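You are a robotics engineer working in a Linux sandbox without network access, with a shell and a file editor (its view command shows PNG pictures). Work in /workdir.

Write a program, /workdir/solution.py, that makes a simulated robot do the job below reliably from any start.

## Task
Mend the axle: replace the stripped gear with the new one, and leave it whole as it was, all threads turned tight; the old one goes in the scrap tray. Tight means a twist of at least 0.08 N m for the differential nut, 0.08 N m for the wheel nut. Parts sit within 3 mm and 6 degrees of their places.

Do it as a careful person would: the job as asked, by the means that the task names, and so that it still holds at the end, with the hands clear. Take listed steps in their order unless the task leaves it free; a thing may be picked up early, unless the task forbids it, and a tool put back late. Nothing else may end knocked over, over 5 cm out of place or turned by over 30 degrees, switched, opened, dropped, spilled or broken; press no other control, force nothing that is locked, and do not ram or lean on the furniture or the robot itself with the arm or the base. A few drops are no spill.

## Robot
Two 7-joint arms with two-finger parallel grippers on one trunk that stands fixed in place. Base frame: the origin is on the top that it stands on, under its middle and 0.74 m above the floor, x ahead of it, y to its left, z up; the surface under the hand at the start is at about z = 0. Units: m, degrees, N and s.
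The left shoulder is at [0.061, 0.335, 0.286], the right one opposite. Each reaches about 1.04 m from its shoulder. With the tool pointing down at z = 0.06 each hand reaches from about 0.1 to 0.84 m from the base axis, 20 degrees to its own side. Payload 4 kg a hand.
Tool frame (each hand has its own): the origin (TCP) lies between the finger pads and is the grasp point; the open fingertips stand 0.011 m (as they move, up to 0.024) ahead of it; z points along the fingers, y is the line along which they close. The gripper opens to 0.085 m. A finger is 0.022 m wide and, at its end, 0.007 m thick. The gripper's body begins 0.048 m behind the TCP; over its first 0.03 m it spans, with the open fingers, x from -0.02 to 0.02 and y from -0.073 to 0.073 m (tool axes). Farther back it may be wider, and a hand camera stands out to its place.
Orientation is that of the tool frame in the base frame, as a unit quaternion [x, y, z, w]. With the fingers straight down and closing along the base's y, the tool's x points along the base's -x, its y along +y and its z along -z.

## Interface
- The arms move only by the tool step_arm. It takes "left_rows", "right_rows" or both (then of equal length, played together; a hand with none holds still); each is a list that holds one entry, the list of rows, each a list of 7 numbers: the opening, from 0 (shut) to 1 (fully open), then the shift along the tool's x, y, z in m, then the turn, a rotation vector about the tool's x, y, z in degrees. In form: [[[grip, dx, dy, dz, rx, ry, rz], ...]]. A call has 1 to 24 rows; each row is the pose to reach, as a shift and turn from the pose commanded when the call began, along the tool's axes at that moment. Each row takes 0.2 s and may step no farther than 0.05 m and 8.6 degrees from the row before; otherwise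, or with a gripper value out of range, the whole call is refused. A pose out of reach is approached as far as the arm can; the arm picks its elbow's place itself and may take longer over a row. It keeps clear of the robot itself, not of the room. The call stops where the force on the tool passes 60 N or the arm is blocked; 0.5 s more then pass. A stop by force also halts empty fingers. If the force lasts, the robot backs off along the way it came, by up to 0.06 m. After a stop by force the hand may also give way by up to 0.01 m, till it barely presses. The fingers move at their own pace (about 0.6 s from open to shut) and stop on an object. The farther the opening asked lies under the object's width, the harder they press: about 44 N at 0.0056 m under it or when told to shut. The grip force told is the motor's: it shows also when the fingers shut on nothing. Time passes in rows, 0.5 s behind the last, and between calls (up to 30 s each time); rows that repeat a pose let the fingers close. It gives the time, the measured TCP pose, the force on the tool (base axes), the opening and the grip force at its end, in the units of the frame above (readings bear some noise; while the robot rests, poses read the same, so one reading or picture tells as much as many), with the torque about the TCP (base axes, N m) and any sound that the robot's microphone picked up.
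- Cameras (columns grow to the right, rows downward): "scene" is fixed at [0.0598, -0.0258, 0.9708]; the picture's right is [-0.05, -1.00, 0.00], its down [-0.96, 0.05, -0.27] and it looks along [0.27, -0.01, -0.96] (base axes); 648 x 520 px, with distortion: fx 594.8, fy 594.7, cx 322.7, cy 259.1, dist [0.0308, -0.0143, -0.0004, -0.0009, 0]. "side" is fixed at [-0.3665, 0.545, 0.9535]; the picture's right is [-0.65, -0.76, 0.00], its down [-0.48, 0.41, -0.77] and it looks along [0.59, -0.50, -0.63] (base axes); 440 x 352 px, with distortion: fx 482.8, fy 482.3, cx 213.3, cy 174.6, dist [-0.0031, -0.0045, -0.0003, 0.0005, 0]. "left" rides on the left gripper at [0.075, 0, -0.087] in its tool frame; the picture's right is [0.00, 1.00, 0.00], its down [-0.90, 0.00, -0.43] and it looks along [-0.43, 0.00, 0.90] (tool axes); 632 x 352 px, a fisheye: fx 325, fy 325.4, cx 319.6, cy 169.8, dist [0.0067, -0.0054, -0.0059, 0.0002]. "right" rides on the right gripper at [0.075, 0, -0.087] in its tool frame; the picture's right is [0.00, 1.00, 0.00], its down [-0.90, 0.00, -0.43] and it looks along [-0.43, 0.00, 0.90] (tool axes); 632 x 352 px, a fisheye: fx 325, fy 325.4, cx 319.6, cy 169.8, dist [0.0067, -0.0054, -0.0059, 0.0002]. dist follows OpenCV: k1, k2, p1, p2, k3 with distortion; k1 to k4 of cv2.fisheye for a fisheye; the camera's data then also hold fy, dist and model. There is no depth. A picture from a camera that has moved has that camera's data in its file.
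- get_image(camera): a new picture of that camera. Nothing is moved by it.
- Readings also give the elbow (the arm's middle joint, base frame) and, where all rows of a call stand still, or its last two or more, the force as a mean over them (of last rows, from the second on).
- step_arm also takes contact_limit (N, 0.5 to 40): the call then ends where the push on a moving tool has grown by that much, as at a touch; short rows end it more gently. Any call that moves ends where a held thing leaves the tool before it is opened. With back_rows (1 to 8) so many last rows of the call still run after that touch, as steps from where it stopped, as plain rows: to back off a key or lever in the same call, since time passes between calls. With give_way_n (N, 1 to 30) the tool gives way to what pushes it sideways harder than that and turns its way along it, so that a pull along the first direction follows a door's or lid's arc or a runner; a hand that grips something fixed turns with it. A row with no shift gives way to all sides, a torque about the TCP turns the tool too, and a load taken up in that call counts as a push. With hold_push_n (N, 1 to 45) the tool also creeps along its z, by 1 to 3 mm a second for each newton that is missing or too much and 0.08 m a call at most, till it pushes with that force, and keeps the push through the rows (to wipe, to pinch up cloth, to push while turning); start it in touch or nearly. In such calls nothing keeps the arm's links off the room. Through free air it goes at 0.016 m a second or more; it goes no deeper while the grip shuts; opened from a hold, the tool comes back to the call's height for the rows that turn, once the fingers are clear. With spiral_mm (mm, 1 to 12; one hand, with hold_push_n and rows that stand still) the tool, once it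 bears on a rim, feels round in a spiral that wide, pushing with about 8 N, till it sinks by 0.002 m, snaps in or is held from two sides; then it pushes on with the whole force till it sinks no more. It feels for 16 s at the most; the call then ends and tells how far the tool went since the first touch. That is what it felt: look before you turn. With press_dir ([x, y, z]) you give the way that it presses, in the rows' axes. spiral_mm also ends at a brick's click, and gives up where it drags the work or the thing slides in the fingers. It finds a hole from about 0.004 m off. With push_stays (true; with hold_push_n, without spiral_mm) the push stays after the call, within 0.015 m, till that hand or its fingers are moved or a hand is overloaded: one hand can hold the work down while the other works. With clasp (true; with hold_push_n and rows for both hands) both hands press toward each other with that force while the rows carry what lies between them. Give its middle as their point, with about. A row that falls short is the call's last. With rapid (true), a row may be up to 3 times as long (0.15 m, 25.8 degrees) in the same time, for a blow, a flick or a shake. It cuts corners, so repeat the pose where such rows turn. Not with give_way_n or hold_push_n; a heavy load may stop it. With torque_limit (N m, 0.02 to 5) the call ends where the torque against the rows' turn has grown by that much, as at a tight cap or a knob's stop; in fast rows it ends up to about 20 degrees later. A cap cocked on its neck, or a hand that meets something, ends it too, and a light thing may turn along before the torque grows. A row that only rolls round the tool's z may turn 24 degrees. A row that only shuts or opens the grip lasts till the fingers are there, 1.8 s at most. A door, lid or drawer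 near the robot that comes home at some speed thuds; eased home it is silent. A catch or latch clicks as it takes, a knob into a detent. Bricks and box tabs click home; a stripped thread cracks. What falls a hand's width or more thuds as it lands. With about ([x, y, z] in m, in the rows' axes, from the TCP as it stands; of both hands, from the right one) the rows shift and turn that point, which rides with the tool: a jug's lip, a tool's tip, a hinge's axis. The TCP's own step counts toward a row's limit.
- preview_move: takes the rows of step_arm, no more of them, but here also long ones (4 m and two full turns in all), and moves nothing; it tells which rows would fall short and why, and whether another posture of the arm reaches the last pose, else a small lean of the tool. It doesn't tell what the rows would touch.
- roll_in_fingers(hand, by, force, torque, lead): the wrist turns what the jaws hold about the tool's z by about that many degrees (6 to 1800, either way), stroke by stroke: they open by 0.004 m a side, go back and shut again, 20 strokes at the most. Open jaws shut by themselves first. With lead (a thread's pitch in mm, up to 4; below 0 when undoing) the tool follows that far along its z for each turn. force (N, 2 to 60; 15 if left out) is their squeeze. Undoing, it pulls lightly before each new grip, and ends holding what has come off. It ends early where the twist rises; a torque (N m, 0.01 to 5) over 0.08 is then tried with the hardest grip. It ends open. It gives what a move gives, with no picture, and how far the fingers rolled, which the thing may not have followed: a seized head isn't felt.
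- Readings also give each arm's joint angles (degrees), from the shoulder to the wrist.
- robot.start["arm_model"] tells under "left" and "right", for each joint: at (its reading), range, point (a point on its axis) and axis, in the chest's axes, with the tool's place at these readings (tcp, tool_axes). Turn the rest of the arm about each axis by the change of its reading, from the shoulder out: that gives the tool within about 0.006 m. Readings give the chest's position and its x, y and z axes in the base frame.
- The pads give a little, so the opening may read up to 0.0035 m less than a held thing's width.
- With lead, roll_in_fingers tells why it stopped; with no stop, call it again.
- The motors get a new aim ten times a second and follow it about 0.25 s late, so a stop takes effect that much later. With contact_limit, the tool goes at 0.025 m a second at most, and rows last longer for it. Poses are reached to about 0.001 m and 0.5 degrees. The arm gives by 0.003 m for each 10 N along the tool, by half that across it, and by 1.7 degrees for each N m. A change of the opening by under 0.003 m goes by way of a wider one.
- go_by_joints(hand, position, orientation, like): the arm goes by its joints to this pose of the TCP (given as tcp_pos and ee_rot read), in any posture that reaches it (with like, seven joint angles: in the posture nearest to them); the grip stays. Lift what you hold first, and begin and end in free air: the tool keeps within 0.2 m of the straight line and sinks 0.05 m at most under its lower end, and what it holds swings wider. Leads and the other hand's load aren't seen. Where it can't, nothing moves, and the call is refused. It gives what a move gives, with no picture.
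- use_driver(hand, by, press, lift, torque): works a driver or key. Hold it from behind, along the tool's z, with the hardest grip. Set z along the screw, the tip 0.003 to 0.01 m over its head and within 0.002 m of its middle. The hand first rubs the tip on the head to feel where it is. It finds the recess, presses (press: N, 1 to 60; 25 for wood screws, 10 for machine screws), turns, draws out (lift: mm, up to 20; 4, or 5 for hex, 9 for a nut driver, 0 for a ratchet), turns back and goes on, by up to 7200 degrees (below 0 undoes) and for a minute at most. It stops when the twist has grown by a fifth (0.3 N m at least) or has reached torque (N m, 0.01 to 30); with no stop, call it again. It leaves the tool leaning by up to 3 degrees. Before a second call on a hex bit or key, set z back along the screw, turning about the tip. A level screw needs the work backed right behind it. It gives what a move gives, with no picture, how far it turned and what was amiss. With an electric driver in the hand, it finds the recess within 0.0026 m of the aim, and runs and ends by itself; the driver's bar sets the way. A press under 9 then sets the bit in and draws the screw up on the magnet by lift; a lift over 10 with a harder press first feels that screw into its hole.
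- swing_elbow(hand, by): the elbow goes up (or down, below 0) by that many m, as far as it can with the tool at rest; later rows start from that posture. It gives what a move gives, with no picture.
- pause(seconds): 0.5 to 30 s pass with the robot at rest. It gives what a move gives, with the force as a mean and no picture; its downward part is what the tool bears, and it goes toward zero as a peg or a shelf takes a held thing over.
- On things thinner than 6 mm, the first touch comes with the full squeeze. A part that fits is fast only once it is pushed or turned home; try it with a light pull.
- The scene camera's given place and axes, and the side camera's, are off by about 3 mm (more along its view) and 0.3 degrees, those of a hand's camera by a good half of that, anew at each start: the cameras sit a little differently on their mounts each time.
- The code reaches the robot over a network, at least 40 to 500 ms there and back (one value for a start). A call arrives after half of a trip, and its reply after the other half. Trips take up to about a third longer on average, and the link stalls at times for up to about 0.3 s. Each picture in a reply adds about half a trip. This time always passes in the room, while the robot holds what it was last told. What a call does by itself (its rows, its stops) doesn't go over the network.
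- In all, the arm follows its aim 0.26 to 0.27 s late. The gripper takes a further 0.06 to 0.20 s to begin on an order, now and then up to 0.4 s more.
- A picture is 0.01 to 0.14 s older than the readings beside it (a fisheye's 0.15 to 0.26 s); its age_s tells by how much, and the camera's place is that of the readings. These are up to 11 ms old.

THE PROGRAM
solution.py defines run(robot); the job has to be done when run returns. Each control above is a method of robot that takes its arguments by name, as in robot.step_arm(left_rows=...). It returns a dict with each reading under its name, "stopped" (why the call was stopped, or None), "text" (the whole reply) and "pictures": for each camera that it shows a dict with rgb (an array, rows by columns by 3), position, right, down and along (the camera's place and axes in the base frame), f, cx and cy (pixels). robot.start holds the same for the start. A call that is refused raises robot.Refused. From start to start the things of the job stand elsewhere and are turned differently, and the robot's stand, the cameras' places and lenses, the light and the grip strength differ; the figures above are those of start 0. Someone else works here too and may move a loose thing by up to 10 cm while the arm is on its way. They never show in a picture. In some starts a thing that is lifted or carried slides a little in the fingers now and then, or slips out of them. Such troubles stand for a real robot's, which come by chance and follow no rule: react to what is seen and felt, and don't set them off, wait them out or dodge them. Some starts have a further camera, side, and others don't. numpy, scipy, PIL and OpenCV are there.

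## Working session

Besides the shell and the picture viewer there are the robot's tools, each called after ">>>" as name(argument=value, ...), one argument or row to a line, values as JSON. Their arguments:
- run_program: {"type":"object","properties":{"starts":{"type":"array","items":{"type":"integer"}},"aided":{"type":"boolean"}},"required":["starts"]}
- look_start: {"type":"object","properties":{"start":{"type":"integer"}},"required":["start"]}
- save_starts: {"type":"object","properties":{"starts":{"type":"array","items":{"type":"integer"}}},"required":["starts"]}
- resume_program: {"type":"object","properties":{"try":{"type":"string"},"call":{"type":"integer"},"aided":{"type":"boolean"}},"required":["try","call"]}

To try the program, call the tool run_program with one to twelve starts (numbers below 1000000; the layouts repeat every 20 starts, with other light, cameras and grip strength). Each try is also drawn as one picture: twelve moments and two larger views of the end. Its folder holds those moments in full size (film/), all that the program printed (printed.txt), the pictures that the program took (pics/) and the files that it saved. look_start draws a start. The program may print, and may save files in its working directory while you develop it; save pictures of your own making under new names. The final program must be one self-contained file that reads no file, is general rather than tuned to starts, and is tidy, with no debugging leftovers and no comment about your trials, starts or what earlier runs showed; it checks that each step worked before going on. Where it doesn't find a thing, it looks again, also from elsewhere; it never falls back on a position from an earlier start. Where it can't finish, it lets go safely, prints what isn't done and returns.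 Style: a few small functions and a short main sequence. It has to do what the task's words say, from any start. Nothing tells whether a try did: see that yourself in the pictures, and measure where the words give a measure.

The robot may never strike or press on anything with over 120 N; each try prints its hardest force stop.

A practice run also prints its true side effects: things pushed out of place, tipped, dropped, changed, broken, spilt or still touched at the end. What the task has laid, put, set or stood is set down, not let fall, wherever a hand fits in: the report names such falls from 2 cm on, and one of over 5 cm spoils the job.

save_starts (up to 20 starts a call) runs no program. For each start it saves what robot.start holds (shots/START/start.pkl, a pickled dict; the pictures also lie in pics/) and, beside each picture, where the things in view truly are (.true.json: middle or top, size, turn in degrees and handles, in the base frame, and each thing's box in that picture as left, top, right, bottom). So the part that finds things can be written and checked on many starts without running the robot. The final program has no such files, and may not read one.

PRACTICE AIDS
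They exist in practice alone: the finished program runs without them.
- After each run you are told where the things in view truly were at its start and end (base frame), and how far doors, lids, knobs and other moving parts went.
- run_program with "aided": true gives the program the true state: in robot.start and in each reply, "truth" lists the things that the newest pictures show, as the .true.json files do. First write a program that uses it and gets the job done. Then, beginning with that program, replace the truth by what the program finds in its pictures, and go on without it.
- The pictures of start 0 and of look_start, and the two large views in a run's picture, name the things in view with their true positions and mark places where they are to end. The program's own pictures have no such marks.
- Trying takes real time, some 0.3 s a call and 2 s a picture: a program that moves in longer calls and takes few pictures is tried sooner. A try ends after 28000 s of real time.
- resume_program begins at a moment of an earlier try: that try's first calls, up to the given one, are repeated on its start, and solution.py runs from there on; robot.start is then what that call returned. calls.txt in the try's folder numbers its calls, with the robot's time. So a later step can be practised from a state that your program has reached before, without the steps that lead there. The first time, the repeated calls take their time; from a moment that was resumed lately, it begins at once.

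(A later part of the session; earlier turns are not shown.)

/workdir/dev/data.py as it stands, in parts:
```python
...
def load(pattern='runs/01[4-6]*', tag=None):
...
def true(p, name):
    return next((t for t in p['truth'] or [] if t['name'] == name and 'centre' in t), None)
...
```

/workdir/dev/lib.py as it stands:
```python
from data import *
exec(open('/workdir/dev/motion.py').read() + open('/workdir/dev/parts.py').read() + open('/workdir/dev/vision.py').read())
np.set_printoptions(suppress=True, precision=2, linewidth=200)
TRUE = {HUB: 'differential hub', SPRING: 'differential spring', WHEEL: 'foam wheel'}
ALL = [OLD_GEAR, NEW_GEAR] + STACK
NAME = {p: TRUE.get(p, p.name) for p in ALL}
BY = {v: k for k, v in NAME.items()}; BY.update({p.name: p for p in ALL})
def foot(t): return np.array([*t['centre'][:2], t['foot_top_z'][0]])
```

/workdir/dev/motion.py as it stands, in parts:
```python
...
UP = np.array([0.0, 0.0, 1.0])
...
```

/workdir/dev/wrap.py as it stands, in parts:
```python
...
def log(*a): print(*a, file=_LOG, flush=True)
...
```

```bash
cd /workdir/runs; cat > ../dev/s.sh <<'E'
#!/bin/bash
# s.sh rundir from to : compact log
awk -v a=$2 -v b=$3 '{ if ($1 ~ /^[0-9]+$/) n=$1; if (n>=a && n<=b) print }' /workdir/runs/$1/log.txt | sed -E 's/ J\[[^]]*\] ey[-0-9.]*//; s/\(left hand\)|\(right hand\)//; s/  +/ /g' | cut -c1-${4:-150}
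E
chmod +x ../dev/s.sh; for d in 023_*; do echo "#### $d"; grep -E '!!|CAL|REFUSED|wall|leant' $d/log.txt | cut -c1-80 | uniq -c | head -12 | tr '\n' ';' | sed 's/  */ /g'; echo; done; ../dev/s.sh 023_start24 56 72 260
```

```text
#### 023_start0
 1 CAL right [282.7 -10.37] [ 0.84 -0.4 -3.41]; 1 CAL left [282.42 -10.13] [ 1.17 0.7 -4.89]; 1 !! held_offset missed differential nut; 1 !! put_on missed differential nut; 1 wall 1001;
#### 023_start12
 1 CAL right [233.11 40.28] [-1.35 -1.79 -2.85]; 1 CAL left [233.31 40.16] [-1.15 0.36 3.03]; 1 !! confirm missed thrust bearing; 2 !! fetch missed thrust bearing; 1 !! tighten missed differential nut; 1 !! tighten missed wheel nut; 1 wall 1151;
#### 023_start18
 1 CAL right [282.98 -10.42] [ 1.08 0.47 -2.34]; 1 CAL left [282.96 -10.52] [-0.91 -1.69 0.08]; 1 !! is_bare missed differential nut; 1 wall 1082;
#### 023_start19
 1 CAL right [133.45 39.86] [ 2.19 1.27 -2.59]; 1 CAL left [133.31 39.59] [-0.99 1.06 2.95]; 1 !! held_offset missed spring; 1 !! put_on missed spring; 8 !! tighten missed differential nut; 1 !! screw_down missed differential nut; 1 !! put_on missed differential nut; 8 !! tighten missed differential nut; 1 !! screw_down missed differential nut; 1 !! put_on missed differential nut; 8 !! tighten missed differential nut; 1 !! screw_down missed differential nut;
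#### 023_start21
 1 CAL right [232.71 -9.6 ] [ 0.24 -2.02 -1.86]; 1 CAL left [232.99 -9.46] [-1.16 -1.79 -0.39]; 1 !! is_bare missed spring; 1 !! fetch missed wheel nut; 1 wall 1069;
#### 023_start23
 1 CAL right [133.22 40.25] [-0.11 -2.34 0.24]; 1 CAL left [133.31 40.28] [ 0.96 0.27 -2.21]; 8 !! tighten missed differential nut; 1 !! screw_down missed differential nut; 1 !! put_on missed differential nut; 8 !! tighten missed differential nut; 1 !! screw_down missed differential nut; 1 !! put_on missed differential nut; 8 !! tighten missed differential nut; 1 !! screw_down missed differential nut; 1 !! put_on missed differential nut; 8 !! tighten missed differential nut;
#### 023_start24
 1 CAL right [282.97 40.38] [-0.33 0.13 -0.59]; 1 CAL left [283.32 40.46] [ 0.64 1.58 -3.23]; 1 wall 213;
#### 023_start26
 1 CAL right [232.87 40.4 ] [-1.59 1.2 -4.6 ]; 1 CAL left [233.2 40.47] [2.53 0.96 0.94]; 1 !! confirm missed spring; 2 !! fetch missed spring; 1 wall 1036;
#### 023_start3
 1 CAL right [133.02 39.49] [ 1.33 -0.18 -5.16]; 1 CAL left [132.82 39.56] [0.75 0.1 0.39]; 1 !! DROPPED in fetch hub; 1 !! held_offset missed spring; 1 !! put_on missed spring; 1 wall 1188;
#### 023_start36
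 1 CAL right [233.12 39.49] [1.5 1.32 1.68]; 1 CAL left [232.66 39.37] [-1.12 1.13 -1.24]; 1 !! DROPPED in fetch hub; 1 !! held_offset missed differential nut; 1 !! put_on missed differential nut; 1 !! held_offset missed wheel nut; 1 !! put_on missed wheel nut; 1 wall 1146;
#### 023_start5
 1 CAL right [283.59 40.04] [ 0.07 -0.09 -4.29]; 1 CAL left [283.57 39.77] [2.27 0.96 1.2 ]; 1 !! confirm missed thrust bearing; 2 !! fetch missed thrust bearing; 1 !! DROPPED in put_on thrust bearing; 1 !! held_offset missed differential nut; 1 !! put_on missed differential nut; 1 !! tighten missed differential nut; 1 !! tighten missed wheel nut; 1 wall 1167;
#### 023_start9
 1 CAL right [332.8 39.38] [ 0.02 -0.54 0.44]; 1 CAL left [332.68 39.52] [ 0.57 -0.67 0. ]; 1 !! is_bare missed differential nut; 1 !! fetch missed spring; 1 !! confirm missed spring; 1 !! fetch missed spring; 2 !! tighten missed wheel nut; 1 wall 1237;
 56 t153 park/look PIC left wheel nut
 T wheel nut [0.373, 0.042, 0.149] yaw -169.0 tilt 1 [0.143, 0.155]
 57 t155 park/set_down/go L [374. 40.3 45.9] yaw-180 tl[ 0. -0.1] F[0.4, 0.4, 0.4] Mz0.0 g19.1/44 
 58 t157 park/set_down/go L [373.2 40.5 29.4] yaw-180 tl[ 0. -0.1] F[0.4, 0.2, -0.2] Mz-0.01 g19.1/44 row 10 : TOUCH 
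 59 t158 park/set_down/let_go/set_gap L [373.2 40.5 29.3] yaw-180 tl[ 0. -0.1] F[0.0, 0.2, -0.8] Mz-0.02 g37.0/0 
 60 t160 park/set_down/go L [372.9 39.3 74.6] yaw-180 tl[ 0. -0.1] F[-0.3, -0.8, 0.2] Mz-0.01 g37.0/0 
 61 t160 park/set_down/look PIC left wheel nut
 T wheel nut [0.373, 0.04, 0.008] yaw -169.0 tilt 0 [0.002, 0.014]
 fit wheel nut [374. 40.7 2. ] by [0.7 0.2 0. ] edge 0.49 colour 0.90
==== park wheel
 62 t162 fetch/travel/rise/go L [372.5 37.4 167.1] yaw-180 tl[ 0. -0.1] F[0.2, -0.2, 0.1] Mz0.02 g37.0/0 
 63 t163 fetch/travel/go L [282.1 41.3 167.2] yaw-180 tl[ 0.1 -0.2] F[-0.3, -0.2, -0.9] Mz0.0 g72.5/0 
 64 t163 fetch/look PIC left wheel
 fit wheel [283.3 40.5 63.5] by [ 0. 0. -26.5] edge 0.87 colour 0.93
 65 t164 fetch/take_off/grip/reach/go L [283.9 40.7 126.6] yaw-180 tl[ 0. -0.1] F[0.3, 0.1, 0.0] Mz0.01 g72.5/0 
 66 t165 fetch/take_off/grip/reach/go L [283.5 40.5 127.7] yaw-180 tl[ 0. -0.1] F[0.2, -0.5, 0.0] Mz0.05 g72.5/0 
 67 t167 fetch/take_off/grip/go L [283.3 42.3 98.4] yaw-180 tl[ 0. -0.1] F[-0.7, 0.3, 0.5] Mz0.01 g72.5/0 
 68 t168 fetch/take_off/grip/reach/go L [284. 41.2 98.4] yaw-180 tl[ 0. -0.1] F[0.2, 0.4, 0.4] Mz0.02 g72.5/0 
 69 t170 fetch/take_off/grip/set_gap L [284.1 40.7 98.7] yaw-180 tl[0.3 0.1] F[1.9, -1.0, 2.2] Mz0.03 g54.1/43 
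 70 t171 fetch/take_off/lift_off/rise/go L [283.9 40.3 101.5] yaw-180 tl[0.2 0.3] F[3.3, 0.4, -1.5] Mz0.01 g54.1/43 
 71 t172 fetch/take_off/lift_off/rise/go L [281.7 41.5 120.2] yaw-180 tl[-0.1 1.3] F[-0.7, 2.5, 2.1] Mz-0.05 g54.1/42 row 5 : the force on the tool passed its limit at 75 N (the readings are from after the stop) ['stops so far: 1, the hardest at 75 N']
 72 t174 withdraw/park/travel/rise/go L [282.7 41. 120.7] yaw-180 tl[-0.2 2.1] F[1.5, -2.9, -2.6] Mz-0.03 g54.1/43 row 3 : the force on the tool passed its limit at 68 N (the readings are from after the stop) ['stops so far: 2, the hardest at 75 N']
wall 213
```

```bash
cd /workdir/runs; for s in 19 23 12 5 9; do echo "## $s"; grep -E 'screw_down/(tighten|turn)|tighten missed' 023_start$s/log.txt | head -$([ $s = 19 -o $s = 23 ] && echo 48 || echo 90) | sed -E 's/^ *([0-9]+).*screw_down([a-z_/]*) .*yaw(-?[0-9]+).*Mz([-0-9.]+) g([0-9.]+)\/([0-9]+)(.*torque grew)?.*/\2:\3:\4(\6)/; s/\/tighten://; s/\/tighten/ T/' | tr '\n' ' '; echo; grep 'T .* nut' 023_start$s/log.txt | sed -n '9,13p'; done
```

```text
## 19
/turn:-52:-0.01(24) /turn:-52:0.03(13) /turn:-53:0.02(13) /turn:-52:-0.01(14) /turn:-53:0.0(13) /turn:-52:0.0(13) /turn:41:0.0(13) /turn:-157:-0.03(13)  T/regrip:174:-0.01(0)  T/turn:158:-0.15(24) 154:0.07(24) 150:0.06(24) 146:0.14(24) 142:0.1(24) 138:0.06(24) 134:0.12(24) 130:0.03(24) 126:0.02(24) 122:0.03(24) 118:0.09(24) 114:0.08(23) 110:0.05(24)    !! tighten missed differential nut /turn:-104:-0.03(12)  T/regrip:174:0.01(0)  T/turn:167:-0.06(24) 163:0.09(24) 159:0.11(24) 155:0.03(24) 151:0.02(24) 147:0.1(24) 143:0.09(24) 139:0.08(24) 135:0.1(24) 131:0.03(24) 127:0.02(24) 123:0.01(24) 119:0.05(24)    !! tighten missed differential nut /turn:-103:0.06(12)  T/regrip:173:0.01(0)  T/turn:166:-0.07(24) 162:0.13(24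) 158:0.12(24) 154:0.09(24) 150:0.03(24) 146:0.13(24) 142:0.11(24) 
        T differential nut [0.133, 0.04, 0.147] yaw -47.0 tilt 0 [0.142, 0.151]
        T differential nut [0.133, 0.04, 0.098] yaw -48.0 tilt 0 [0.094, 0.103]
        T differential nut [0.133, 0.04, 0.146] yaw -45.0 tilt 0 [0.142, 0.151]
        T differential nut [0.133, 0.04, 0.098] yaw -46.0 tilt 0 [0.094, 0.103]
        T differential nut [0.133, 0.04, 0.146] yaw -39.0 tilt 1 [0.142, 0.151]
## 23
/turn:-52:0.02(20) /turn:-53:0.03(8) /turn:-52:0.01(8) /turn:-52:0.01(10) /turn:-53:-0.01(9) /turn:-53:-0.03(10) /turn:42:0.01(10) /turn:-156:-0.03(10)  T/regrip:174:0.01(0)  T/turn:158:-0.04(19) 154:0.11(20) 150:0.04(20) 146:0.08(19) 142:0.04(20) 138:0.06(19) 134:0.03(20) 130:0.01(20) 126:0.0(20) 122:-0.01(19) 118:0.0(19) 114:0.06(19) 110:0.08(18)    !! tighten missed differential nut /turn:-102:-0.02(9)  T/regrip:174:0.01(0)  T/turn:168:-0.08(20) 164:0.11(19) 160:0.09(20) 156:-0.02(20) 152:-0.01(20) 148:0.07(20) 144:0.1(21) 140:0.08(21) 136:0.13(21) 132:0.06(20) 128:0.04(20) 124:0.04(21) 120:0.12(20)    !! tighten missed differential nut /turn:-103:-0.03(9)  T/regrip:174:0.01(0)  T/turn:168:-0.11(21) 164:0.08(20) 160:0.09(19) 156:0.09(20) 152:0.03(20) 148:0.1(20) 144:-0.01(20) 
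        T differential nut [0.133, 0.04, 0.144] yaw -70.0 tilt 0 [0.14, 0.149]
        T differential nut [0.133, 0.04, 0.098] yaw -70.0 tilt 0 [0.094, 0.103]
        T differential nut [0.134, 0.04, 0.146] yaw -51.0 tilt 0 [0.142, 0.151]
        T differential nut [0.133, 0.04, 0.098] yaw -52.0 tilt 0 [0.094, 0.103]
        T differential nut [0.133, 0.04, 0.146] yaw -47.0 tilt 0 [0.141, 0.151]
## 12
/turn:-36:0.02(37) /turn:-36:0.0(12) /turn:-36:0.01(15) /turn:-36:-0.01(14) /turn:-36:-0.02(14) /turn:-36:0.01(13) /turn:58:-0.03(14) /turn:-139:-0.02(14)  T/regrip:-169:0.01(0)  T/turn:-178:-0.02(29) 178:0.16(29) 174:0.07(28) 170:0.08(30) 166:0.1(29) 162:0.15(30) 158:0.12(30) 155:0.15(30) 151:0.08(30) 146:-0.03(30) 142:0.03(29) 138:0.03(30) 135:0.11(29)    !! tighten missed differential nut /turn:-85:-0.03(13)  T/regrip:-169:0.0(0)  T/turn:-174:-0.1(36) -178:0.14(37) 178:0.23(37) 177:0.12(37) /turn:-36:-0.05(37) /turn:-36:0.03(13) /turn:-36:-0.03(14) /turn:-36:0.02(14) /turn:-36:0.05(14) /turn:-36:0.03(14) /turn:58:-0.03(14) /turn:-138:0.0(14)  T/regrip:-170:-0.01(0)  T/turn:-176:-0.12(29) -180:0.0(29) 176:0.05(28) 172:0.04(29) 168:0.07(29) 164:0.16(30) 160:0.17(30) 156:0.11(30) 152:0.09(30) 148:0.07(30) 144:0.04(29) 140:0.06(30) 136:0.12(29)    !! tighten missed wheel nut /turn:-85:-0.03(13)  T/regrip:-170:0.06(0)  T/turn:-174:-0.15(37) -177:0.14(37) 179:0.14(36) 174:0.1(37) 171:0.18(37) 167:0.13(37) 163:0.16(37) 
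        T wheel nut [0.233, 0.04, 0.149] yaw -70.0 tilt 0 [0.143, 0.155]
        T wheel nut [0.233, 0.04, 0.115] yaw -71.0 tilt 0 [0.109, 0.121]
## 5
/turn:-29:0.02(28) /turn:-29:0.04(11) /turn:-29:0.01(12) /turn:-30:0.01(13) /turn:-29:0.01(13) /turn:-29:0.02(13) /turn:65:-0.01(12) /turn:-133:-0.01(13)  T/regrip:-163:0.01(0)  T/turn:-178:-0.16(25) 179:0.1(26) 174:0.08(26) 171:0.11(26) 167:0.17(26) 163:0.13(27) 158:0.07(26) 154:0.08(26) 151:-0.03(26) 147:0.02(25) 143:0.03(26) 139:0.06(25) 134:0.03(25)    !! tighten missed differential nut /turn:-79:-0.03(11)  T/regrip:-163:-0.01(0)  T/turn:-167:-0.06(32) -171:0.09(32) -174:0.24(32) -176:0.05(32) -180:-0.01(32) 177:0.14(32) 172:0.15(32) 168:0.18(32) /turn:-29:0.0(28) /turn:-29:0.01(10) /turn:-29:0.01(12) /turn:-29:0.0(13) /turn:-29:0.0(13) /turn:-30:0.02(12) /turn:64:0.04(12) /turn:-135:-0.03(13)  T/regrip:-163:0.01(0)  T/turn:180:-0.11(26) 176:0.05(26) 172:0.1(25) 168:0.08(26) 164:0.09(26) 160:0.14(26) 156:0.1(26) 152:0.06(26) 148:0.09(26) 144:0.03(26) 140:0.12(25) 136:0.07(26) 132:0.05(25)    !! tighten missed wheel nut /turn:-80:-0.03(12)  T/regrip:-163:0.01(0)  T/turn:-168:-0.15(32) -172:0.18(31) -175:0.13(32) -180:0.07(32) 176:0.12(32) 172:0.06(32) 169:0.1(32) 164:0.24(32) 164:0.11(32) 
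        T differential nut [0.371, -0.016, 0.007] yaw -167.0 tilt 0 [0.002, 0.011]
        T differential nut [0.283, 0.04, 0.145] yaw -65.0 tilt 0 [0.141, 0.15]
        T differential nut [0.283, 0.04, 0.098] yaw -66.0 tilt 0 [0.094, 0.103]
        T wheel nut [0.284, 0.04, 0.146] yaw -67.0 tilt 0 [0.14, 0.152]
        T wheel nut [0.283, 0.04, 0.115] yaw -68.0 tilt 0 [0.109, 0.121]
## 9
/turn:-24:0.03(36) /turn:-24:-0.03(18) /turn:-24:0.01(17) /turn:-24:-0.01(16) /turn:-24:0.03(17) /turn:-24:-0.02(18) /turn:70:-0.04(17) /turn:-132:-0.06(16)  T/regrip:-158:0.02(0)  T/turn:-164:-0.15(36) -168:0.02(36) -172:0.05(36) -176:0.04(36) 180:0.02(36) 176:0.07(35) 172:0.15(35) 168:0.24(36) /turn:-23:-0.03(36) /turn:-24:-0.02(16) /turn:-24:0.02(17) /turn:-24:-0.03(17) /turn:-24:0.03(17) /turn:-24:0.0(18) /turn:70:0.01(17) /turn:-129:0.02(17)  T/regrip:-158:-0.01(0)  T/turn:-166:-0.02(36) -170:0.04(35) -173:0.03(36) -177:0.05(36) 178:0.08(36) 174:0.1(36) 171:0.16(35) 166:0.18(36) 163:0.09(36) 158:0.1(36) 154:-0.01(36) 150:0.07(36) 147:0.1(36)    !! tighten missed wheel nut /turn:-75:-0.07(18)  T/regrip:-158:0.0(0)  T/turn:-165:-0.14(36) -168:0.13(36) -173:0.06(36) -177:0.12(36) 179:0.12(36) 176:0.09(35) 172:0.17(36) 168:0.15(36) 163:0.09(36) 159:0.1(36) 155:0.03(36) 151:0.09(35) 147:0.13(35)    !! tighten missed wheel nut /turn:-74:-0.05(17)  T/regrip:-157:-0.02(0)  T/turn:-165:-0.1(36) -168:0.09(36) -172:0.15(36) -176:0.15(36) 180:0.11(36) 176:0.15(36) 172:0.23(36) 
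        T differential nut [0.333, 0.04, 0.098] yaw -65.0 tilt 0 [0.094, 0.103]
        T wheel nut [0.331, 0.041, 0.148] yaw -62.0 tilt 1 [0.142, 0.154]
        T wheel nut [0.333, 0.04, 0.115] yaw -63.0 tilt 0 [0.109, 0.121]
```

```bash
cd /workdir/runs; for d in 023_*; do echo -n "$d: "; grep -E 'grip/set_gap' $d/log.txt | head -16 | sed -E 's/.* ([LR]) \[.* g([0-9.]+)\/([0-9]+).*/\1\2\/\3/' | tr '\n' ' '; echo; done; grep 'screw_down/tighten/turn' 023_start12/log.txt 023_start5/log.txt 023_start23/log.txt | head -12 | cut -c1-190
```

```text
023_start0: L19.5/44 L54.1/43 L19.8/44 L15.1/34 L17.8/29 L22.0/43 L49.4/43 L49.7/43 L22.0/43 L17.8/32 L15.6/30 L19.3/44 L19.5/44 L54.1/43 L19.7/44 
023_start12: L19.5/37 L54.2/36 L19.2/37 L15.4/27 L17.8/32 L22.1/36 L49.2/32 R49.4/33 L21.8/36 L17.5/26 L15.1/25 L19.9/37 L54.2/29 L19.5/37 
023_start18: L19.1/30 L53.9/30 L19.2/31 L15.3/22 L18.2/20 L22.3/30 L49.3/30 L49.5/30 L21.6/30 L18.0/24 L15.4/20 L19.6/31 L53.6/30 L19.3/30 
023_start19: L19.4/24 L54.0/24 L19.8/19 L15.3/17 L18.0/16 L22.0/23 L49.1/24 R49.5/24 L22.0/23 L18.2/16 L15.3/19 L15.1/18 L19.1/24 L19.7/24 L19.3/24 L19.6/24 
023_start21: L19.7/44 L54.2/44 L19.6/45 L15.1/34 L17.9/29 L21.9/44 L49.8/44 R49.1/44 L22.0/44 L18.1/32 L15.3/28 L19.5/45 L54.2/44 L19.7/45 
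023_start23: L19.7/20 L53.8/19 L19.6/20 L15.2/19 L17.9/20 L21.8/21 L49.8/20 R49.5/19 L22.1/19 L18.2/18 L15.0/18 L19.4/21 L19.7/20 L19.6/18 L19.6/20 L19.6/20 
023_start24: L19.6/44 L54.1/43 
023_start26: L19.5/40 L54.1/39 L19.6/39 L15.1/30 L18.1/35 L21.9/39 L49.1/35 R49.2/35 L22.2/39 L18.0/35 L15.1/26 L19.6/32 L54.2/36 L19.7/31 
023_start3: L19.8/39 L53.9/39 L19.6/40 L15.0/29 L18.1/26 L21.9/39 L21.9/40 L49.1/39 R49.4/40 L22.0/39 L17.7/30 L15.4/30 L15.3/30 L19.3/40 L53.8/39 L18.9/39 
023_start36: L19.6/38 L54.2/38 L19.6/38 L15.3/28 L17.7/33 L22.1/38 L21.4/33 L49.5/30 R49.6/34 L21.6/34 L18.1/34 L15.2/24 L19.3/38 L19.2/38 L54.2/34 L19.6/37 
023_start5: L19.5/25 L54.1/28 L19.7/25 L15.1/24 L17.9/28 L22.0/31 L49.1/28 L49.6/28 L22.0/32 L17.8/23 L17.4/23 L15.3/24 L19.6/29 L19.7/29 L54.3/28 L19.7/29 
023_start9: L19.6/36 L53.9/35 L19.6/36 L15.0/26 L18.2/23 L21.8/36 L49.8/35 L49.4/35 L22.3/35 L18.2/27 L15.1/24 L19.7/36 L53.9/35 L19.6/36 
023_start12/log.txt:323 t677 put_on/screw_down/tighten/turn L [232.9  39.7 119.8] yaw-178 tl[0.2 0.6] F[0.2, -0.2, -0.9] Mz-0.02 g19.7/29 J[90, 24, 40, 123, -23, 41, -36] ey0.16 row 5 (left 
023_start12/log.txt:339 t705 put_on/screw_down/tighten/turn L [234.3  40.1 120.3] yaw-174 tl[0.3 0.5] F[-0.8, 0.0, 1.1] Mz-0.1 g19.6/36 J[71, 20, 15, 122, -8, 38, -56] ey0.19 row 4 (left han
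023_start12/log.txt:401 t852 put_on/screw_down/tighten/turn L [233.1  39.9 135.4] yaw-176 tl[0.4 0.5] F[-0.6, 0.4, 0.5] Mz-0.12 g19.7/29 J[95, 22, 46, 122, -23, 44, -37] ey0.16 row 4 (left h
023_start12/log.txt:417 t881 put_on/screw_down/tighten/turn L [234.2  39.9 136.1] yaw-174 tl[0.2 0.5] F[0.9, -0.2, 0.2] Mz-0.15 g19.3/37 J[69, 18, 13, 121, -5, 41, -58] ey0.20 row 4 (left ha
023_start5/log.txt:343 t625 put_on/screw_down/tighten/turn L [282.7  39.9 120.7] yaw-178 tl[-0.4  0.3] F[0.4, 2.4, -0.9] Mz-0.16 g19.7/25 J[83, 27, 42, 118, -26, 44, -27] ey0.14 row 7 (left 
023_start5/log.txt:359 t650 put_on/screw_down/tighten/turn L [283.3  40.  119.2] yaw-167 tl[-0.2  0.6] F[0.6, 0.2, 0.3] Mz-0.06 g19.7/32 J[63, 23, 14, 117, -8, 40, -56] ey0.18 row 4 (left ha
023_start5/log.txt:426 t793 put_on/screw_down/tighten/turn L [282.7  39.9 135.4] yaw180 tl[-0.2  0.1] F[-0.1, 1.3, -0.2] Mz-0.11 g19.6/26 J[99, 36, 70, 117, -41, 56, -7] ey0.08 row 8 (left h
023_start5/log.txt:442 t818 put_on/screw_down/tighten/turn L [283.   40.1 134.4] yaw-168 tl[-0.4  0.1] F[0.5, 0.3, 0.7] Mz-0.15 g19.0/32 J[82, 24, 40, 117, -22, 46, -40] ey0.15 row 4 (left h
023_start23/log.txt:324 t655 put_on/screw_down/tighten/turn L [132.8  40.3 119.9] yaw158 tl[ 0.2 -0.3] F[0.5, 1.0, 0.3] Mz-0.04 g19.9/19 J[121, 24, 60, 130, -33, 41, -15] ey0.17 row 7 (left 
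023_start23/log.txt:340 t681 put_on/screw_down/tighten/turn L [133.4  40.1 120.8] yaw168 tl[-0.3 -0.3] F[-0.2, -0.6, -0.2] Mz-0.08 g19.8/20 J[98, 17, 28, 129, -14, 35, -46] ey0.20 row 4 (lef
023_start23/log.txt:356 t707 put_on/screw_down/tighten/turn L [133.1  40.  120.6] yaw168 tl[-0.4 -0.4] F[0.8, -0.4, -0.2] Mz-0.11 g19.7/21 J[92, 16, 21, 129, -11, 34, -50] ey0.21 row 4 (left
023_start23/log.txt:372 t734 put_on/screw_down/tighten/turn L [133.6  40.2 120.6] yaw169 tl[-0.6 -0.4] F[0.3, -0.3, -0.7] Mz-0.13 g19.9/20 J[93, 17, 23, 129, -12, 35, -49] ey0.21 row 4 (left
```

```bash
cd /workdir/runs; for d in 023_*; do grep -B3 'held_offset missed' $d/log.txt | grep -E ' T |fit' | sed "s/^ */$d /" ; grep -B4 'held_offset missed' $d/log.txt | grep -E 'travel' | cut -c1-70; done; for d in 023_start3 023_start36 023_start5; do echo "## $d"; grep -B7 -A16 'DROPPED' $d/log.txt | sed -E 's/ J\[[^]]*\] ey[-0-9.]*//; s/  +/ /g' | cut -c1-170; done
```

```text
023_start0 T differential nut [0.282, -0.008, 0.149] yaw -67.0 tilt 1 [0.144, 0.153]
023_start0 fit differential nut [282.6 -11.6 140.2] by [ 0.4 -2.8 -0. ] edge 0.37 colour 0.78
286 t491 put_on/travel/go L [282.2  -8.9 166.6] yaw-81 tl[-0.1  0.2] F
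023_start19 T differential spring [0.134, 0.042, 0.152] yaw -95.0 tilt 0 [0.146, 0.157]
023_start19 fit spring [131.5  42.  142. ] by [-2.3  0.  -0. ] edge 0.50 colour 0.85
265 t550 put_on/travel/go L [133.6  42.  168.4] yaw180 tl[ 0.1 -0. ] F
023_start3 T differential spring [0.132, 0.041, 0.149] yaw -90.0 tilt 1 [0.143, 0.155]
023_start3 fit spring [129.5  40.6 140.8] by [-2.5 -0.   0. ] edge 0.56 colour 0.77
276 t581 put_on/travel/go L [132.2  40.6 167.2] yaw-180 tl[-0.1  0.1] 
023_start36 T differential nut [0.233, 0.039, 0.15] yaw -71.0 tilt 0 [0.146, 0.155]
023_start36 fit differential nut [232.9  36.2 142.6] by [ 0.3 -2.6 -0. ] edge 0.40 colour 0.79
023_start36 T wheel nut [0.232, 0.041, 0.15] yaw -71.0 tilt 1 [0.144, 0.156]
023_start36 fit wheel nut [232.6  37.7 140.7] by [ 0.3 -2.7  0. ] edge 0.46 colour 0.86
291 t547 put_on/travel/go L [232.6  39.3 169. ] yaw-84 tl[-0.1  0.1] F
383 t726 put_on/travel/go L [232.3  40.3 167.6] yaw-84 tl[-0.1 -0.1] F
023_start5 T differential nut [0.283, 0.038, 0.149] yaw -64.0 tilt 2 [0.144, 0.154]
023_start5 fit differential nut [283.6  35.5 141.2] by [ 0.8 -3.5 -0. ] edge 0.34 colour 0.69
298 t507 put_on/travel/go L [282.6  39.8 167.6] yaw-77 tl[-0.3  0.1] F
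## 023_start3
 fit hub [132.8 39.6 59.5] by [ 0. 0. -28.5] edge 0.41 colour 0.75
147 t364 fetch/take_off/grip/reach/go L [132.4 39.3 102.7] yaw-180 tl[ 0.1 -0.1] F[0.6, 0.1, 0.4] Mz0.01 g40.2/0 
148 t365 fetch/take_off/grip/go L [132.8 39.6 89.8] yaw-180 tl[ 0.1 -0.1] F[0.5, -1.2, 0.1] Mz0.01 g40.2/0 
149 t366 fetch/take_off/grip/reach/go L [132.7 39.4 90.1] yaw-180 tl[ 0.1 -0.2] F[-0.1, -0.1, 1.0] Mz0.02 g40.2/0 
150 t368 fetch/take_off/grip/set_gap L [133.1 39.6 91.1] yaw-180 tl[ 0.1 -0.2] F[0.8, 0.6, 0.1] Mz0.0 g21.9/39 
151 t370 fetch/take_off/lift_off/rise/go L [132.7 39.9 94.6] yaw180 tl[ 0. -0.2] F[0.2, -0.6, -0.1] Mz0.01 g21.9/39 
152 t372 fetch/take_off/lift_off/rise/go L [133.4 40.5 155. ] yaw-180 tl[-0.3 -0. ] F[0.8, 0.8, -0.2] Mz-0.03 g13.9/0 row 8 (left hand): the held thing left the tool 
 !! DROPPED in fetch hub
153 t374 L [133.5 40. 155.3] yaw-180 tl[-0.3 -0.1] F[-1.2, -0.1, -0.3] Mz0.01 g40.0/0 
154 t375 fetch/travel/rise/go L [133.3 40.1 167.7] yaw-180 tl[-0.3 -0.1] F[-0.2, 1.0, -0.4] Mz0.0 g40.0/0 
155 t376 fetch/travel/go L [132.6 39.5 168.6] yaw-180 tl[-0.3 -0.1] F[0.9, -0.5, 0.3] Mz0.01 g40.0/0 
156 t376 fetch/look PIC left hub
 fit hub [132.8 39.6 59.8] by [ 0. 0. -28.2] edge 0.36 colour 0.74
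157 t378 fetch/take_off/grip/reach/go L [133.3 39.9 101.6] yaw180 tl[ 0. -0.2] F[0.4, -0.7, 0.0] Mz-0.03 g40.0/0 
158 t379 fetch/take_off/grip/reach/go L [132.9 39.7 102.9] yaw180 tl[ 0. -0.3] F[-0.8, 0.1, -0.9] Mz0.04 g40.0/0 
159 t381 fetch/take_off/grip/go L [133. 39.6 89.9] yaw-180 tl[ 0. -0.2] F[0.7, 0.0, -0.1] Mz0.01 g40.0/0 
160 t382 fetch/take_off/grip/reach/go L [132.9 39.3 90.2] yaw180 tl[ 0. -0.3] F[0.1, 0.3, 0.2] Mz-0.01 g40.0/0 
161 t384 fetch/take_off/grip/set_gap L [132.9 39.7 90.2] yaw180 tl[ 0. -0.2] F[0.5, 0.0, 1.0] Mz-0.02 g21.9/40 
162 t385 fetch/take_off/lift_off/rise/go L [132.6 39.8 94.6] yaw180 tl[ 0. -0.2] F[0.8, 1.2, 0.3] Mz-0.04 g21.9/39 
163 t388 fetch/take_off/lift_off/rise/go L [132.9 39. 167.5] yaw180 tl[ 0. -0.2] F[0.6, -1.1, 0.4] Mz0.0 g21.9/39 
164 t390 park/travel/go L [267.2 -81.6 167.9] yaw180 tl[0.1 0. ] F[-0.1, -0.5, -0.6] Mz-0.01 g21.9/39 
165 t390 park/look PIC left hub
 T differential hub [0.267, -0.081, 0.146] yaw -92.0 tilt 0 [0.138, 0.154]
166 t392 park/set_down/go L [268.3 -79. 49.6] yaw-180 tl[0. 0.] F[-0.2, -0.1, 0.1] Mz-0.01 g21.9/39 
## 023_start36
 fit hub [232.7 39.4 59. ] by [ 0. 0. -29.] edge 0.34 colour 0.77
147 t339 fetch/take_off/grip/reach/go L [233.2 39.4 103.2] yaw-180 tl[-0.1 0.1] F[-0.5, -0.3, 0.3] Mz0.01 g39.8/0 
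148 t340 fetch/take_off/grip/go L [233.3 39.3 90.4] yaw-180 tl[-0.2 0.1] F[-0.2, -0.5, 0.2] Mz0.0 g39.8/0 
149 t341 fetch/take_off/grip/reach/go L [233.4 39.2 90.6] yaw180 tl[-0.1 0. ] F[-0.1, 0.4, 0.4] Mz0.03 g39.8/0 
150 t343 fetch/take_off/grip/set_gap L [232.2 39.5 90.4] yaw-180 tl[-0.2 0.2] F[0.7, 2.4, -0.6] Mz-0.04 g22.1/38 
151 t344 fetch/take_off/lift_off/rise/go L [232.4 39.5 93.6] yaw-180 tl[-0.2 0.2] F[0.5, 2.6, -1.7] Mz-0.03 g22.1/37 
152 t347 fetch/take_off/lift_off/rise/go L [232.8 39.9 167.8] yaw180 tl[-0.1 -0.1] F[0.1, 0.8, 0.2] Mz-0.02 g14.1/0 row 8 (left hand): the held thing left the tool 
 !! DROPPED in fetch hub
153 t349 L [232.8 39.9 167.6] yaw180 tl[-0.1 -0.1] F[0.1, -0.5, -0.1] Mz-0.01 g40.0/0 
154 t350 fetch/travel/go L [232.8 39.9 167.6] yaw180 tl[-0.1 -0.1] F[-0.3, 0.0, -0.3] Mz-0.01 g40.0/0 
155 t350 fetch/look PIC left hub
 fit hub [232.7 39.4 58. ] by [ 0. 0. -30.] edge 0.37 colour 0.77
156 t351 fetch/take_off/grip/reach/go L [233.8 39. 102.5] yaw-180 tl[-0.1 -0. ] F[0.4, -0.2, -0.7] Mz0.01 g40.0/0 
157 t352 fetch/take_off/grip/reach/go L [232.9 39. 102.6] yaw180 tl[-0.1 -0.1] F[0.0, -0.5, -0.2] Mz0.02 g40.0/0 
158 t354 fetch/take_off/grip/go L [232.7 39.8 89.9] yaw-180 tl[-0.1 -0. ] F[-0.6, -0.5, -1.1] Mz-0.03 g40.0/0 
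159 t354 fetch/take_off/grip/reach/go L [232.7 39.7 90.1] yaw180 tl[-0.1 -0.1] F[-0.1, 0.9, 0.1] Mz0.0 g40.0/0 
160 t356 fetch/take_off/grip/set_gap L [232.7 39.7 90. ] yaw180 tl[-0.1 -0.1] F[0.0, -1.2, 0.2] Mz0.0 g21.4/33 
161 t358 fetch/take_off/lift_off/rise/go L [232.6 39.5 94.1] yaw180 tl[-0.1 0. ] F[0.1, 1.1, 0.2] Mz-0.01 g21.4/33 
162 t360 fetch/take_off/lift_off/rise/go L [231.8 39.1 168.3] yaw180 tl[-0.1 -0.1] F[0.2, 0.6, 0.6] Mz0.02 g21.4/33 
163 t362 park/travel/go L [362.5 180.6 167.6] yaw180 tl[ 0.3 -0.1] F[-0.2, -0.6, -0.4] Mz0.02 g21.4/34 
164 t362 park/look PIC left hub
 T differential hub [0.363, 0.181, 0.146] yaw -101.0 tilt 1 [0.138, 0.154]
165 t364 park/set_down/go L [362. 179.3 50.4] yaw-180 tl[ 0.3 -0.1] F[0.4, 0.4, -0.5] Mz0.02 g21.4/33 
166 t367 park/set_down/go L [363. 179. 32.1] yaw180 tl[ 0.3 -0.1] F[-0.6, -0.6, 0.3] Mz0.05 g21.4/33 row 12 (left hand): TOUCH 
## 023_start5
233 t433 fetch/pick_up/grip/reach/go L [444.3 -28.4 34.4] yaw90 tl[-0.2 -0.2] F[0.4, 0.2, 0.8] Mz-0.01 g35.7/0 
234 t434 fetch/pick_up/grip/go L [444.3 -28.5 28.3] yaw90 tl[-0.2 -0.2] F[-0.2, 0.0, -0.2] Mz0.02 g35.7/0 
235 t435 fetch/pick_up/grip/reach/go L [444.3 -28.4 28.4] yaw90 tl[-0.2 -0.2] F[0.4, -0.3, 0.0] Mz0.02 g35.7/0 
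236 t436 fetch/pick_up/grip/set_gap L [444.2 -28.8 28.3] yaw90 tl[-0.1 0.1] F[-0.5, -0.2, -0.4] Mz0.0 g17.8/23 
237 t437 fetch/pick_up/rise/go L [443.8 -28.5 48.8] yaw90 tl[0. 0.2] F[-0.3, 0.1, -0.4] Mz-0.04 g17.8/22 
238 t439 put_on/travel/rise/go L [444.5 -28.6 168.6] yaw90 tl[-0.1 0.1] F[0.6, -0.2, -0.6] Mz0.0 g17.8/23 
239 t440 put_on/travel/go L [443.7 -29.2 168.2] yaw-180 tl[-0.1 0.2] F[-0.4, -0.5, -0.3] Mz-0.01 g9.6/0 ['heard: thud']
 !! DROPPED in put_on thrust bearing
240 t442 L [443.8 -29. 168.1] yaw-180 tl[-0.1 0.2] F[0.7, 0.0, -0.5] Mz0.01 g36.4/0 
241 t443 fetch/travel/go L [443.8 -29. 168.1] yaw-180 tl[-0.1 0.2] F[-1.0, 0.4, 0.6] Mz0.01 g36.4/0 
242 t443 fetch/look PIC left thrust bearing
 T thrust bearing [0.443, -0.029, 0.005] yaw 13.0 tilt 0 [0.002, 0.008]
 fit thrust bearing [ 511.2 -135.6 2. ] by [-0.9 3.6 0. ] edge 0.08 colour 0.99
 fit thrust bearing [444.1 -29. 2. ] by [-0.4 0.7 0. ] edge 0.49 colour 0.98
243 t445 fetch/pick_up/travel/go L [444.5 -28.5 167.7] yaw90 tl[-0. -0.2] F[0.8, 0.3, 0.7] Mz0.02 g36.4/0 
244 t446 fetch/pick_up/travel/go L [444.2 -29. 168.1] yaw90 tl[ 0.1 -0.1] F[0.0, -0.7, -0.1] Mz0.0 g36.4/0 
245 t448 fetch/pick_up/go L [443.8 -29.6 57.9] yaw90 tl[ 0.1 -0.1] F[0.0, 0.9, 0.3] Mz-0.01 g36.4/0 
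246 t448 fetch/pick_up/look PIC left thrust bearing
 fit thrust bearing [443.2 -29.6 2. ] by [-0.9 -0.5 0. ] edge 0.46 colour 0.99
247 t449 fetch/pick_up/grip/reach/go L [442.4 -30. 34.9] yaw90 tl[-0. -0.2] F[0.3, -0.5, 0.2] Mz0.0 g36.4/0 
248 t450 fetch/pick_up/grip/reach/go L [442.6 -30. 35.2] yaw90 tl[ 0.1 -0.1] F[-0.2, 0.1, 0.4] Mz0.01 g36.4/0 
249 t451 fetch/pick_up/grip/go L [443.7 -30. 28.1] yaw90 tl[-0. -0.2] F[0.5, 0.9, 0.1] Mz0.0 g36.4/0 
250 t452 fetch/pick_up/grip/reach/go L [443.8 -29.9 28.5] yaw90 tl[ 0.1 -0.1] F[0.0, 0.6, -0.1] Mz0.03 g36.4/0 
251 t453 fetch/pick_up/grip/set_gap L [443.8 -29.9 28.4] yaw90 tl[ 0.1 -0.1] F[-0.9, -1.8, 1.3] Mz0.01 g17.4/23 
```

```bash
cd /workdir/dev; cat > t18.py <<'E'
from lib import *
import sys
res={}
for p in load(sys.argv[1]):
    if p['who'] not in ('park/look','put_on/held_offset/look','scrap/look') : continue
    if int(p['id'].split(':')[1])>480: continue
    c=p['cam']; part=BY[p['tag']]; t=true(p,NAME[part])
    if t is None or p['r'][c+'_gripper_force']<3: continue
    pos=np.array(p['r'][c+'_tcp_pos']); rot=Rot.from_quat(p['r'][c+'_ee_rot'])
    off=np.array(t['centre'])-UP*part.height/2-(pos-UP*part.hold)
    o=rot.inv().apply(off)
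    res.setdefault((part.name,p['who'][:4]),[]).append(f"{p['id'].split(':')[0]}:{o[0]*1e3:+.0f},{off[2]*1e3:+.1f}")
for k in sorted(res): print(k[0][:12],k[1],' '.join(res[k]))
E
python t18.py 'runs/02[23]*'; ./s.sh 023_start0 274 290
```

```text
differential park 11:+0,-1.1 13:+1,-0.4 14:-1,-0.5 0:+0,-0.1 0:+0,+4.0 12:+0,+1.9 18:+1,-2.1 18:+1,-2.5 19:+1,+0.3 21:-0,-0.5 23:+1,+0.0 26:+0,-0.1 3:+0,+0.7 36:+0,-0.3 36:-0,+3.6 5:+1,-0.1 5:-2,+3.6 9:+0,-0.4 9:-0,-1.0
differential put_ 11:-1,+1.6 13:-1,+0.7 14:+1,-0.1 0:+1,+4.3 0:+1,+3.1 12:+0,+1.0 18:+1,+0.7 19:-1,-0.3 19:-0,+0.2 21:-0,+0.0 23:+0,-0.3 23:-0,-1.2 26:-0,+0.1 3:-0,+0.1 36:-0,+2.9 36:+1,+2.5 5:-2,+3.3 5:+0,-0.4 9:-1,+1.0
hub park 11:-0,-0.1 13:-1,+0.1 14:+0,+0.0 0:+1,-0.3 12:-1,+0.4 18:-1,+0.3 19:-1,+0.4 21:+0,+0.8 23:-1,-0.2 26:+0,-0.5 3:-0,+0.3 36:+1,+0.6 5:-1,+0.1 9:+0,+0.3
hub put_ 11:-1,+0.5 13:-1,+0.0 14:+1,+0.8 0:+0,+1.1 12:-1,-0.9 18:+0,-1.6 19:-0,+0.7 21:+1,+0.3 23:-1,-0.2 26:-0,+0.3 3:-0,-0.6 36:-0,-0.3 5:-2,-0.8 9:+1,+0.5
new gear put_ 11:-1,-0.4 13:+0,+0.9 14:-3,-0.2 14:+1,-0.1 0:+1,-0.6 12:+0,+1.0 18:+0,+0.9 19:-1,+0.3 21:+0,+0.6 23:-0,+0.6 26:-1,+0.3 3:+0,+0.1 36:-1,+0.8 5:-0,+0.8 9:+0,-0.5
spring park 11:-1,-0.1 13:-1,-0.1 14:+1,+0.9 0:+1,-0.7 12:-1,-0.3 18:-0,-0.1 19:-1,-0.4 19:+0,+4.9 21:+1,+0.6 21:+0,+0.5 23:+0,-0.4 26:-0,+0.6 3:-0,+0.0 3:-1,+2.6 36:+1,+0.5 5:-1,+0.1 9:-0,+0.6
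spring put_ 11:-0,+1.5 13:-0,+0.8 14:+0,+2.1 0:-0,+0.9 12:-1,+1.8 18:-0,+0.0 19:+0,+4.5 19:-1,+0.7 21:+1,+1.2 23:+1,+0.5 26:-1,+1.3 3:-0,+2.7 3:+1,+1.1 36:+0,+1.3 5:-1,+1.2 9:-0,-0.1
stripped gea scra 11:-0,-0.6 13:-1,-0.4 14:+1,+0.0 0:+1,+1.2 12:-0,+0.1 18:+0,+1.1 19:-0,+0.4 21:+0,+1.4 23:-1,+0.3 26:-0,+0.6 3:+1,+0.7 36:+1,-0.4 5:-0,-0.5 9:+0,-0.1
thrust beari park 11:-1,+0.6 13:-0,+0.7 14:+0,-0.3 0:+1,-0.7 12:-0,+0.2 18:-2,-0.2 19:-1,-0.2 21:+1,-0.1 23:+0,+0.3 26:-1,-0.2 3:+1,+0.2 36:+1,+0.8 5:-1,+0.2 9:-0,-0.1
thrust beari put_ 11:-0,+1.6 13:-1,+1.1 14:+1,+1.0 0:+1,+0.6 12:-0,+0.5 18:-0,+0.5 19:-2,+0.7 21:+1,+1.1 23:-1,+0.8 26:-1,+0.6 3:-0,+1.3 36:+1,+0.5 5:-1,-0.4 9:+0,+0.1
wheel park 11:-0,+0.4 13:-1,+0.7 14:+1,+0.1 0:+1,+0.9 12:+0,-0.2 18:+0,-5.0 19:-0,-3.5 21:-1,+0.1 23:-1,-0.7 26:-0,+0.1 3:+0,+0.7 36:+1,+0.5 5:-1,+0.2 9:+1,+0.7
wheel put_ 11:+0,+0.2 13:+1,+0.3 14:+1,-0.3 0:-0,-1.1 12:+1,-0.4 18:-0,-0.5 21:+1,-0.1 26:+1,-0.5 3:+1,-0.3 36:+1,-0.3 5:-1,-0.2 9:+0,+0.4
wheel nut park 11:+1,-0.3 13:+1,-0.5 14:-1,-0.4 0:-1,+0.0 12:+1,+0.1 18:+1,-0.1 19:-1,+0.8 21:-1,-0.6 23:+0,-0.6 24:-0,-0.3 26:-0,-0.6 3:-0,+0.0 36:-0,+0.4 36:+1,+3.3 5:+0,-0.1 9:-1,-0.5
wheel nut put_ 11:-0,+0.9 13:+0,+0.4 14:-0,+1.0 0:-0,+0.4 12:-0,+2.5 18:+0,+1.0 21:+0,+1.3 26:+0,+0.9 3:+1,+1.8 36:+1,+3.3 36:+1,+0.7 5:-0,+0.3 9:+1,+0.6
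274 t477 fetch/look PIC left differential nut
 fit differential nut [372.7 45.4 2. ] by [-0.2 0.5 0. ] edge 0.38 colour 0.95
275 t478 fetch/pick_up/travel/go L [371.7 45.1 167.8] yaw-180 tl[0.2 0.2] F[0.1, -0.1, 0.4] Mz-0.01 g37.3/0 
276 t479 fetch/pick_up/go L [373.4 46.5 62. ] yaw-180 tl[ 0.1 -0.2] F[0.3, -0.4, 0.0] Mz0.02 g37.3/0 
277 t479 fetch/pick_up/look PIC left differential nut
 fit differential nut [372.8 45.7 2. ] by [0.1 0.3 0. ] edge 0.38 colour 0.82
278 t481 fetch/pick_up/grip/reach/go L [373.5 47.5 37.8] yaw-180 tl[ 0. -0.2] F[0.5, -0.7, 0.7] Mz0.0 g37.3/0 
279 t481 fetch/pick_up/grip/reach/go L [372.5 45.6 37.8] yaw-180 tl[ 0.1 -0.2] F[0.2, 0.1, 0.2] Mz-0.01 g37.3/0 
280 t482 fetch/pick_up/grip/go L [372.8 45.6 28.3] yaw-180 tl[ 0.1 -0.2] F[0.8, -1.4, 0.6] Mz0.0 g37.3/0 
281 t483 fetch/pick_up/grip/reach/go L [372.7 45.7 28.4] yaw-180 tl[ 0.1 -0.2] F[0.3, -0.2, -0.5] Mz0.01 g37.3/0 
282 t485 fetch/pick_up/grip/set_gap L [372.7 45.7 28.3] yaw-180 tl[ 0.1 -0.2] F[0.6, -0.2, -0.6] Mz0.02 g19.3/44 
283 t486 fetch/pick_up/rise/go L [372.6 46. 48.3] yaw-180 tl[ 0.1 -0.2] F[-0.1, 0.3, 0.2] Mz-0.01 g19.3/44 
284 t487 put_on/travel/rise/go L [374. 45.8 167.3] yaw-180 tl[ 0.1 -0.2] F[0.4, 0.0, -0.9] Mz-0.02 g19.3/44 
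285 t489 put_on/travel/go L [372.9 43.6 167.4] yaw-81 tl[ 0.2 -0.1] F[-0.7, -0.3, 0.0] Mz-0.01 g19.3/44 
286 t491 put_on/travel/go L [282.2 -8.9 166.6] yaw-81 tl[-0.1 0.2] F[-0.5, -0.3, -0.1] Mz-0.01 g19.3/44 
287 t491 put_on/held_offset/look PIC left differential nut
 T differential nut [0.282, -0.008, 0.149] yaw -67.0 tilt 1 [0.144, 0.153]
 fit differential nut [282.6 -11.6 140.2] by [ 0.4 -2.8 -0. ] edge 0.37 colour 0.78
 !! held_offset missed differential nut
 !! put_on missed differential nut
288 t492 park/travel/go L [282.5 -10.4 167.3] yaw180 tl[-0.1 0. ] F[-0.2, 0.3, 0.3] Mz0.03 g19.3/44 
289 t494 park/travel/go L [373.7 43.6 165.9] yaw180 tl[0. 0.1] F[1.1, -0.4, 0.0] Mz0.0 g19.3/43 
290 t494 park/look PIC left differential nut
 T differential nut [0.374, 0.044, 0.148] yaw -165.0 tilt 0 [0.144, 0.153]
```

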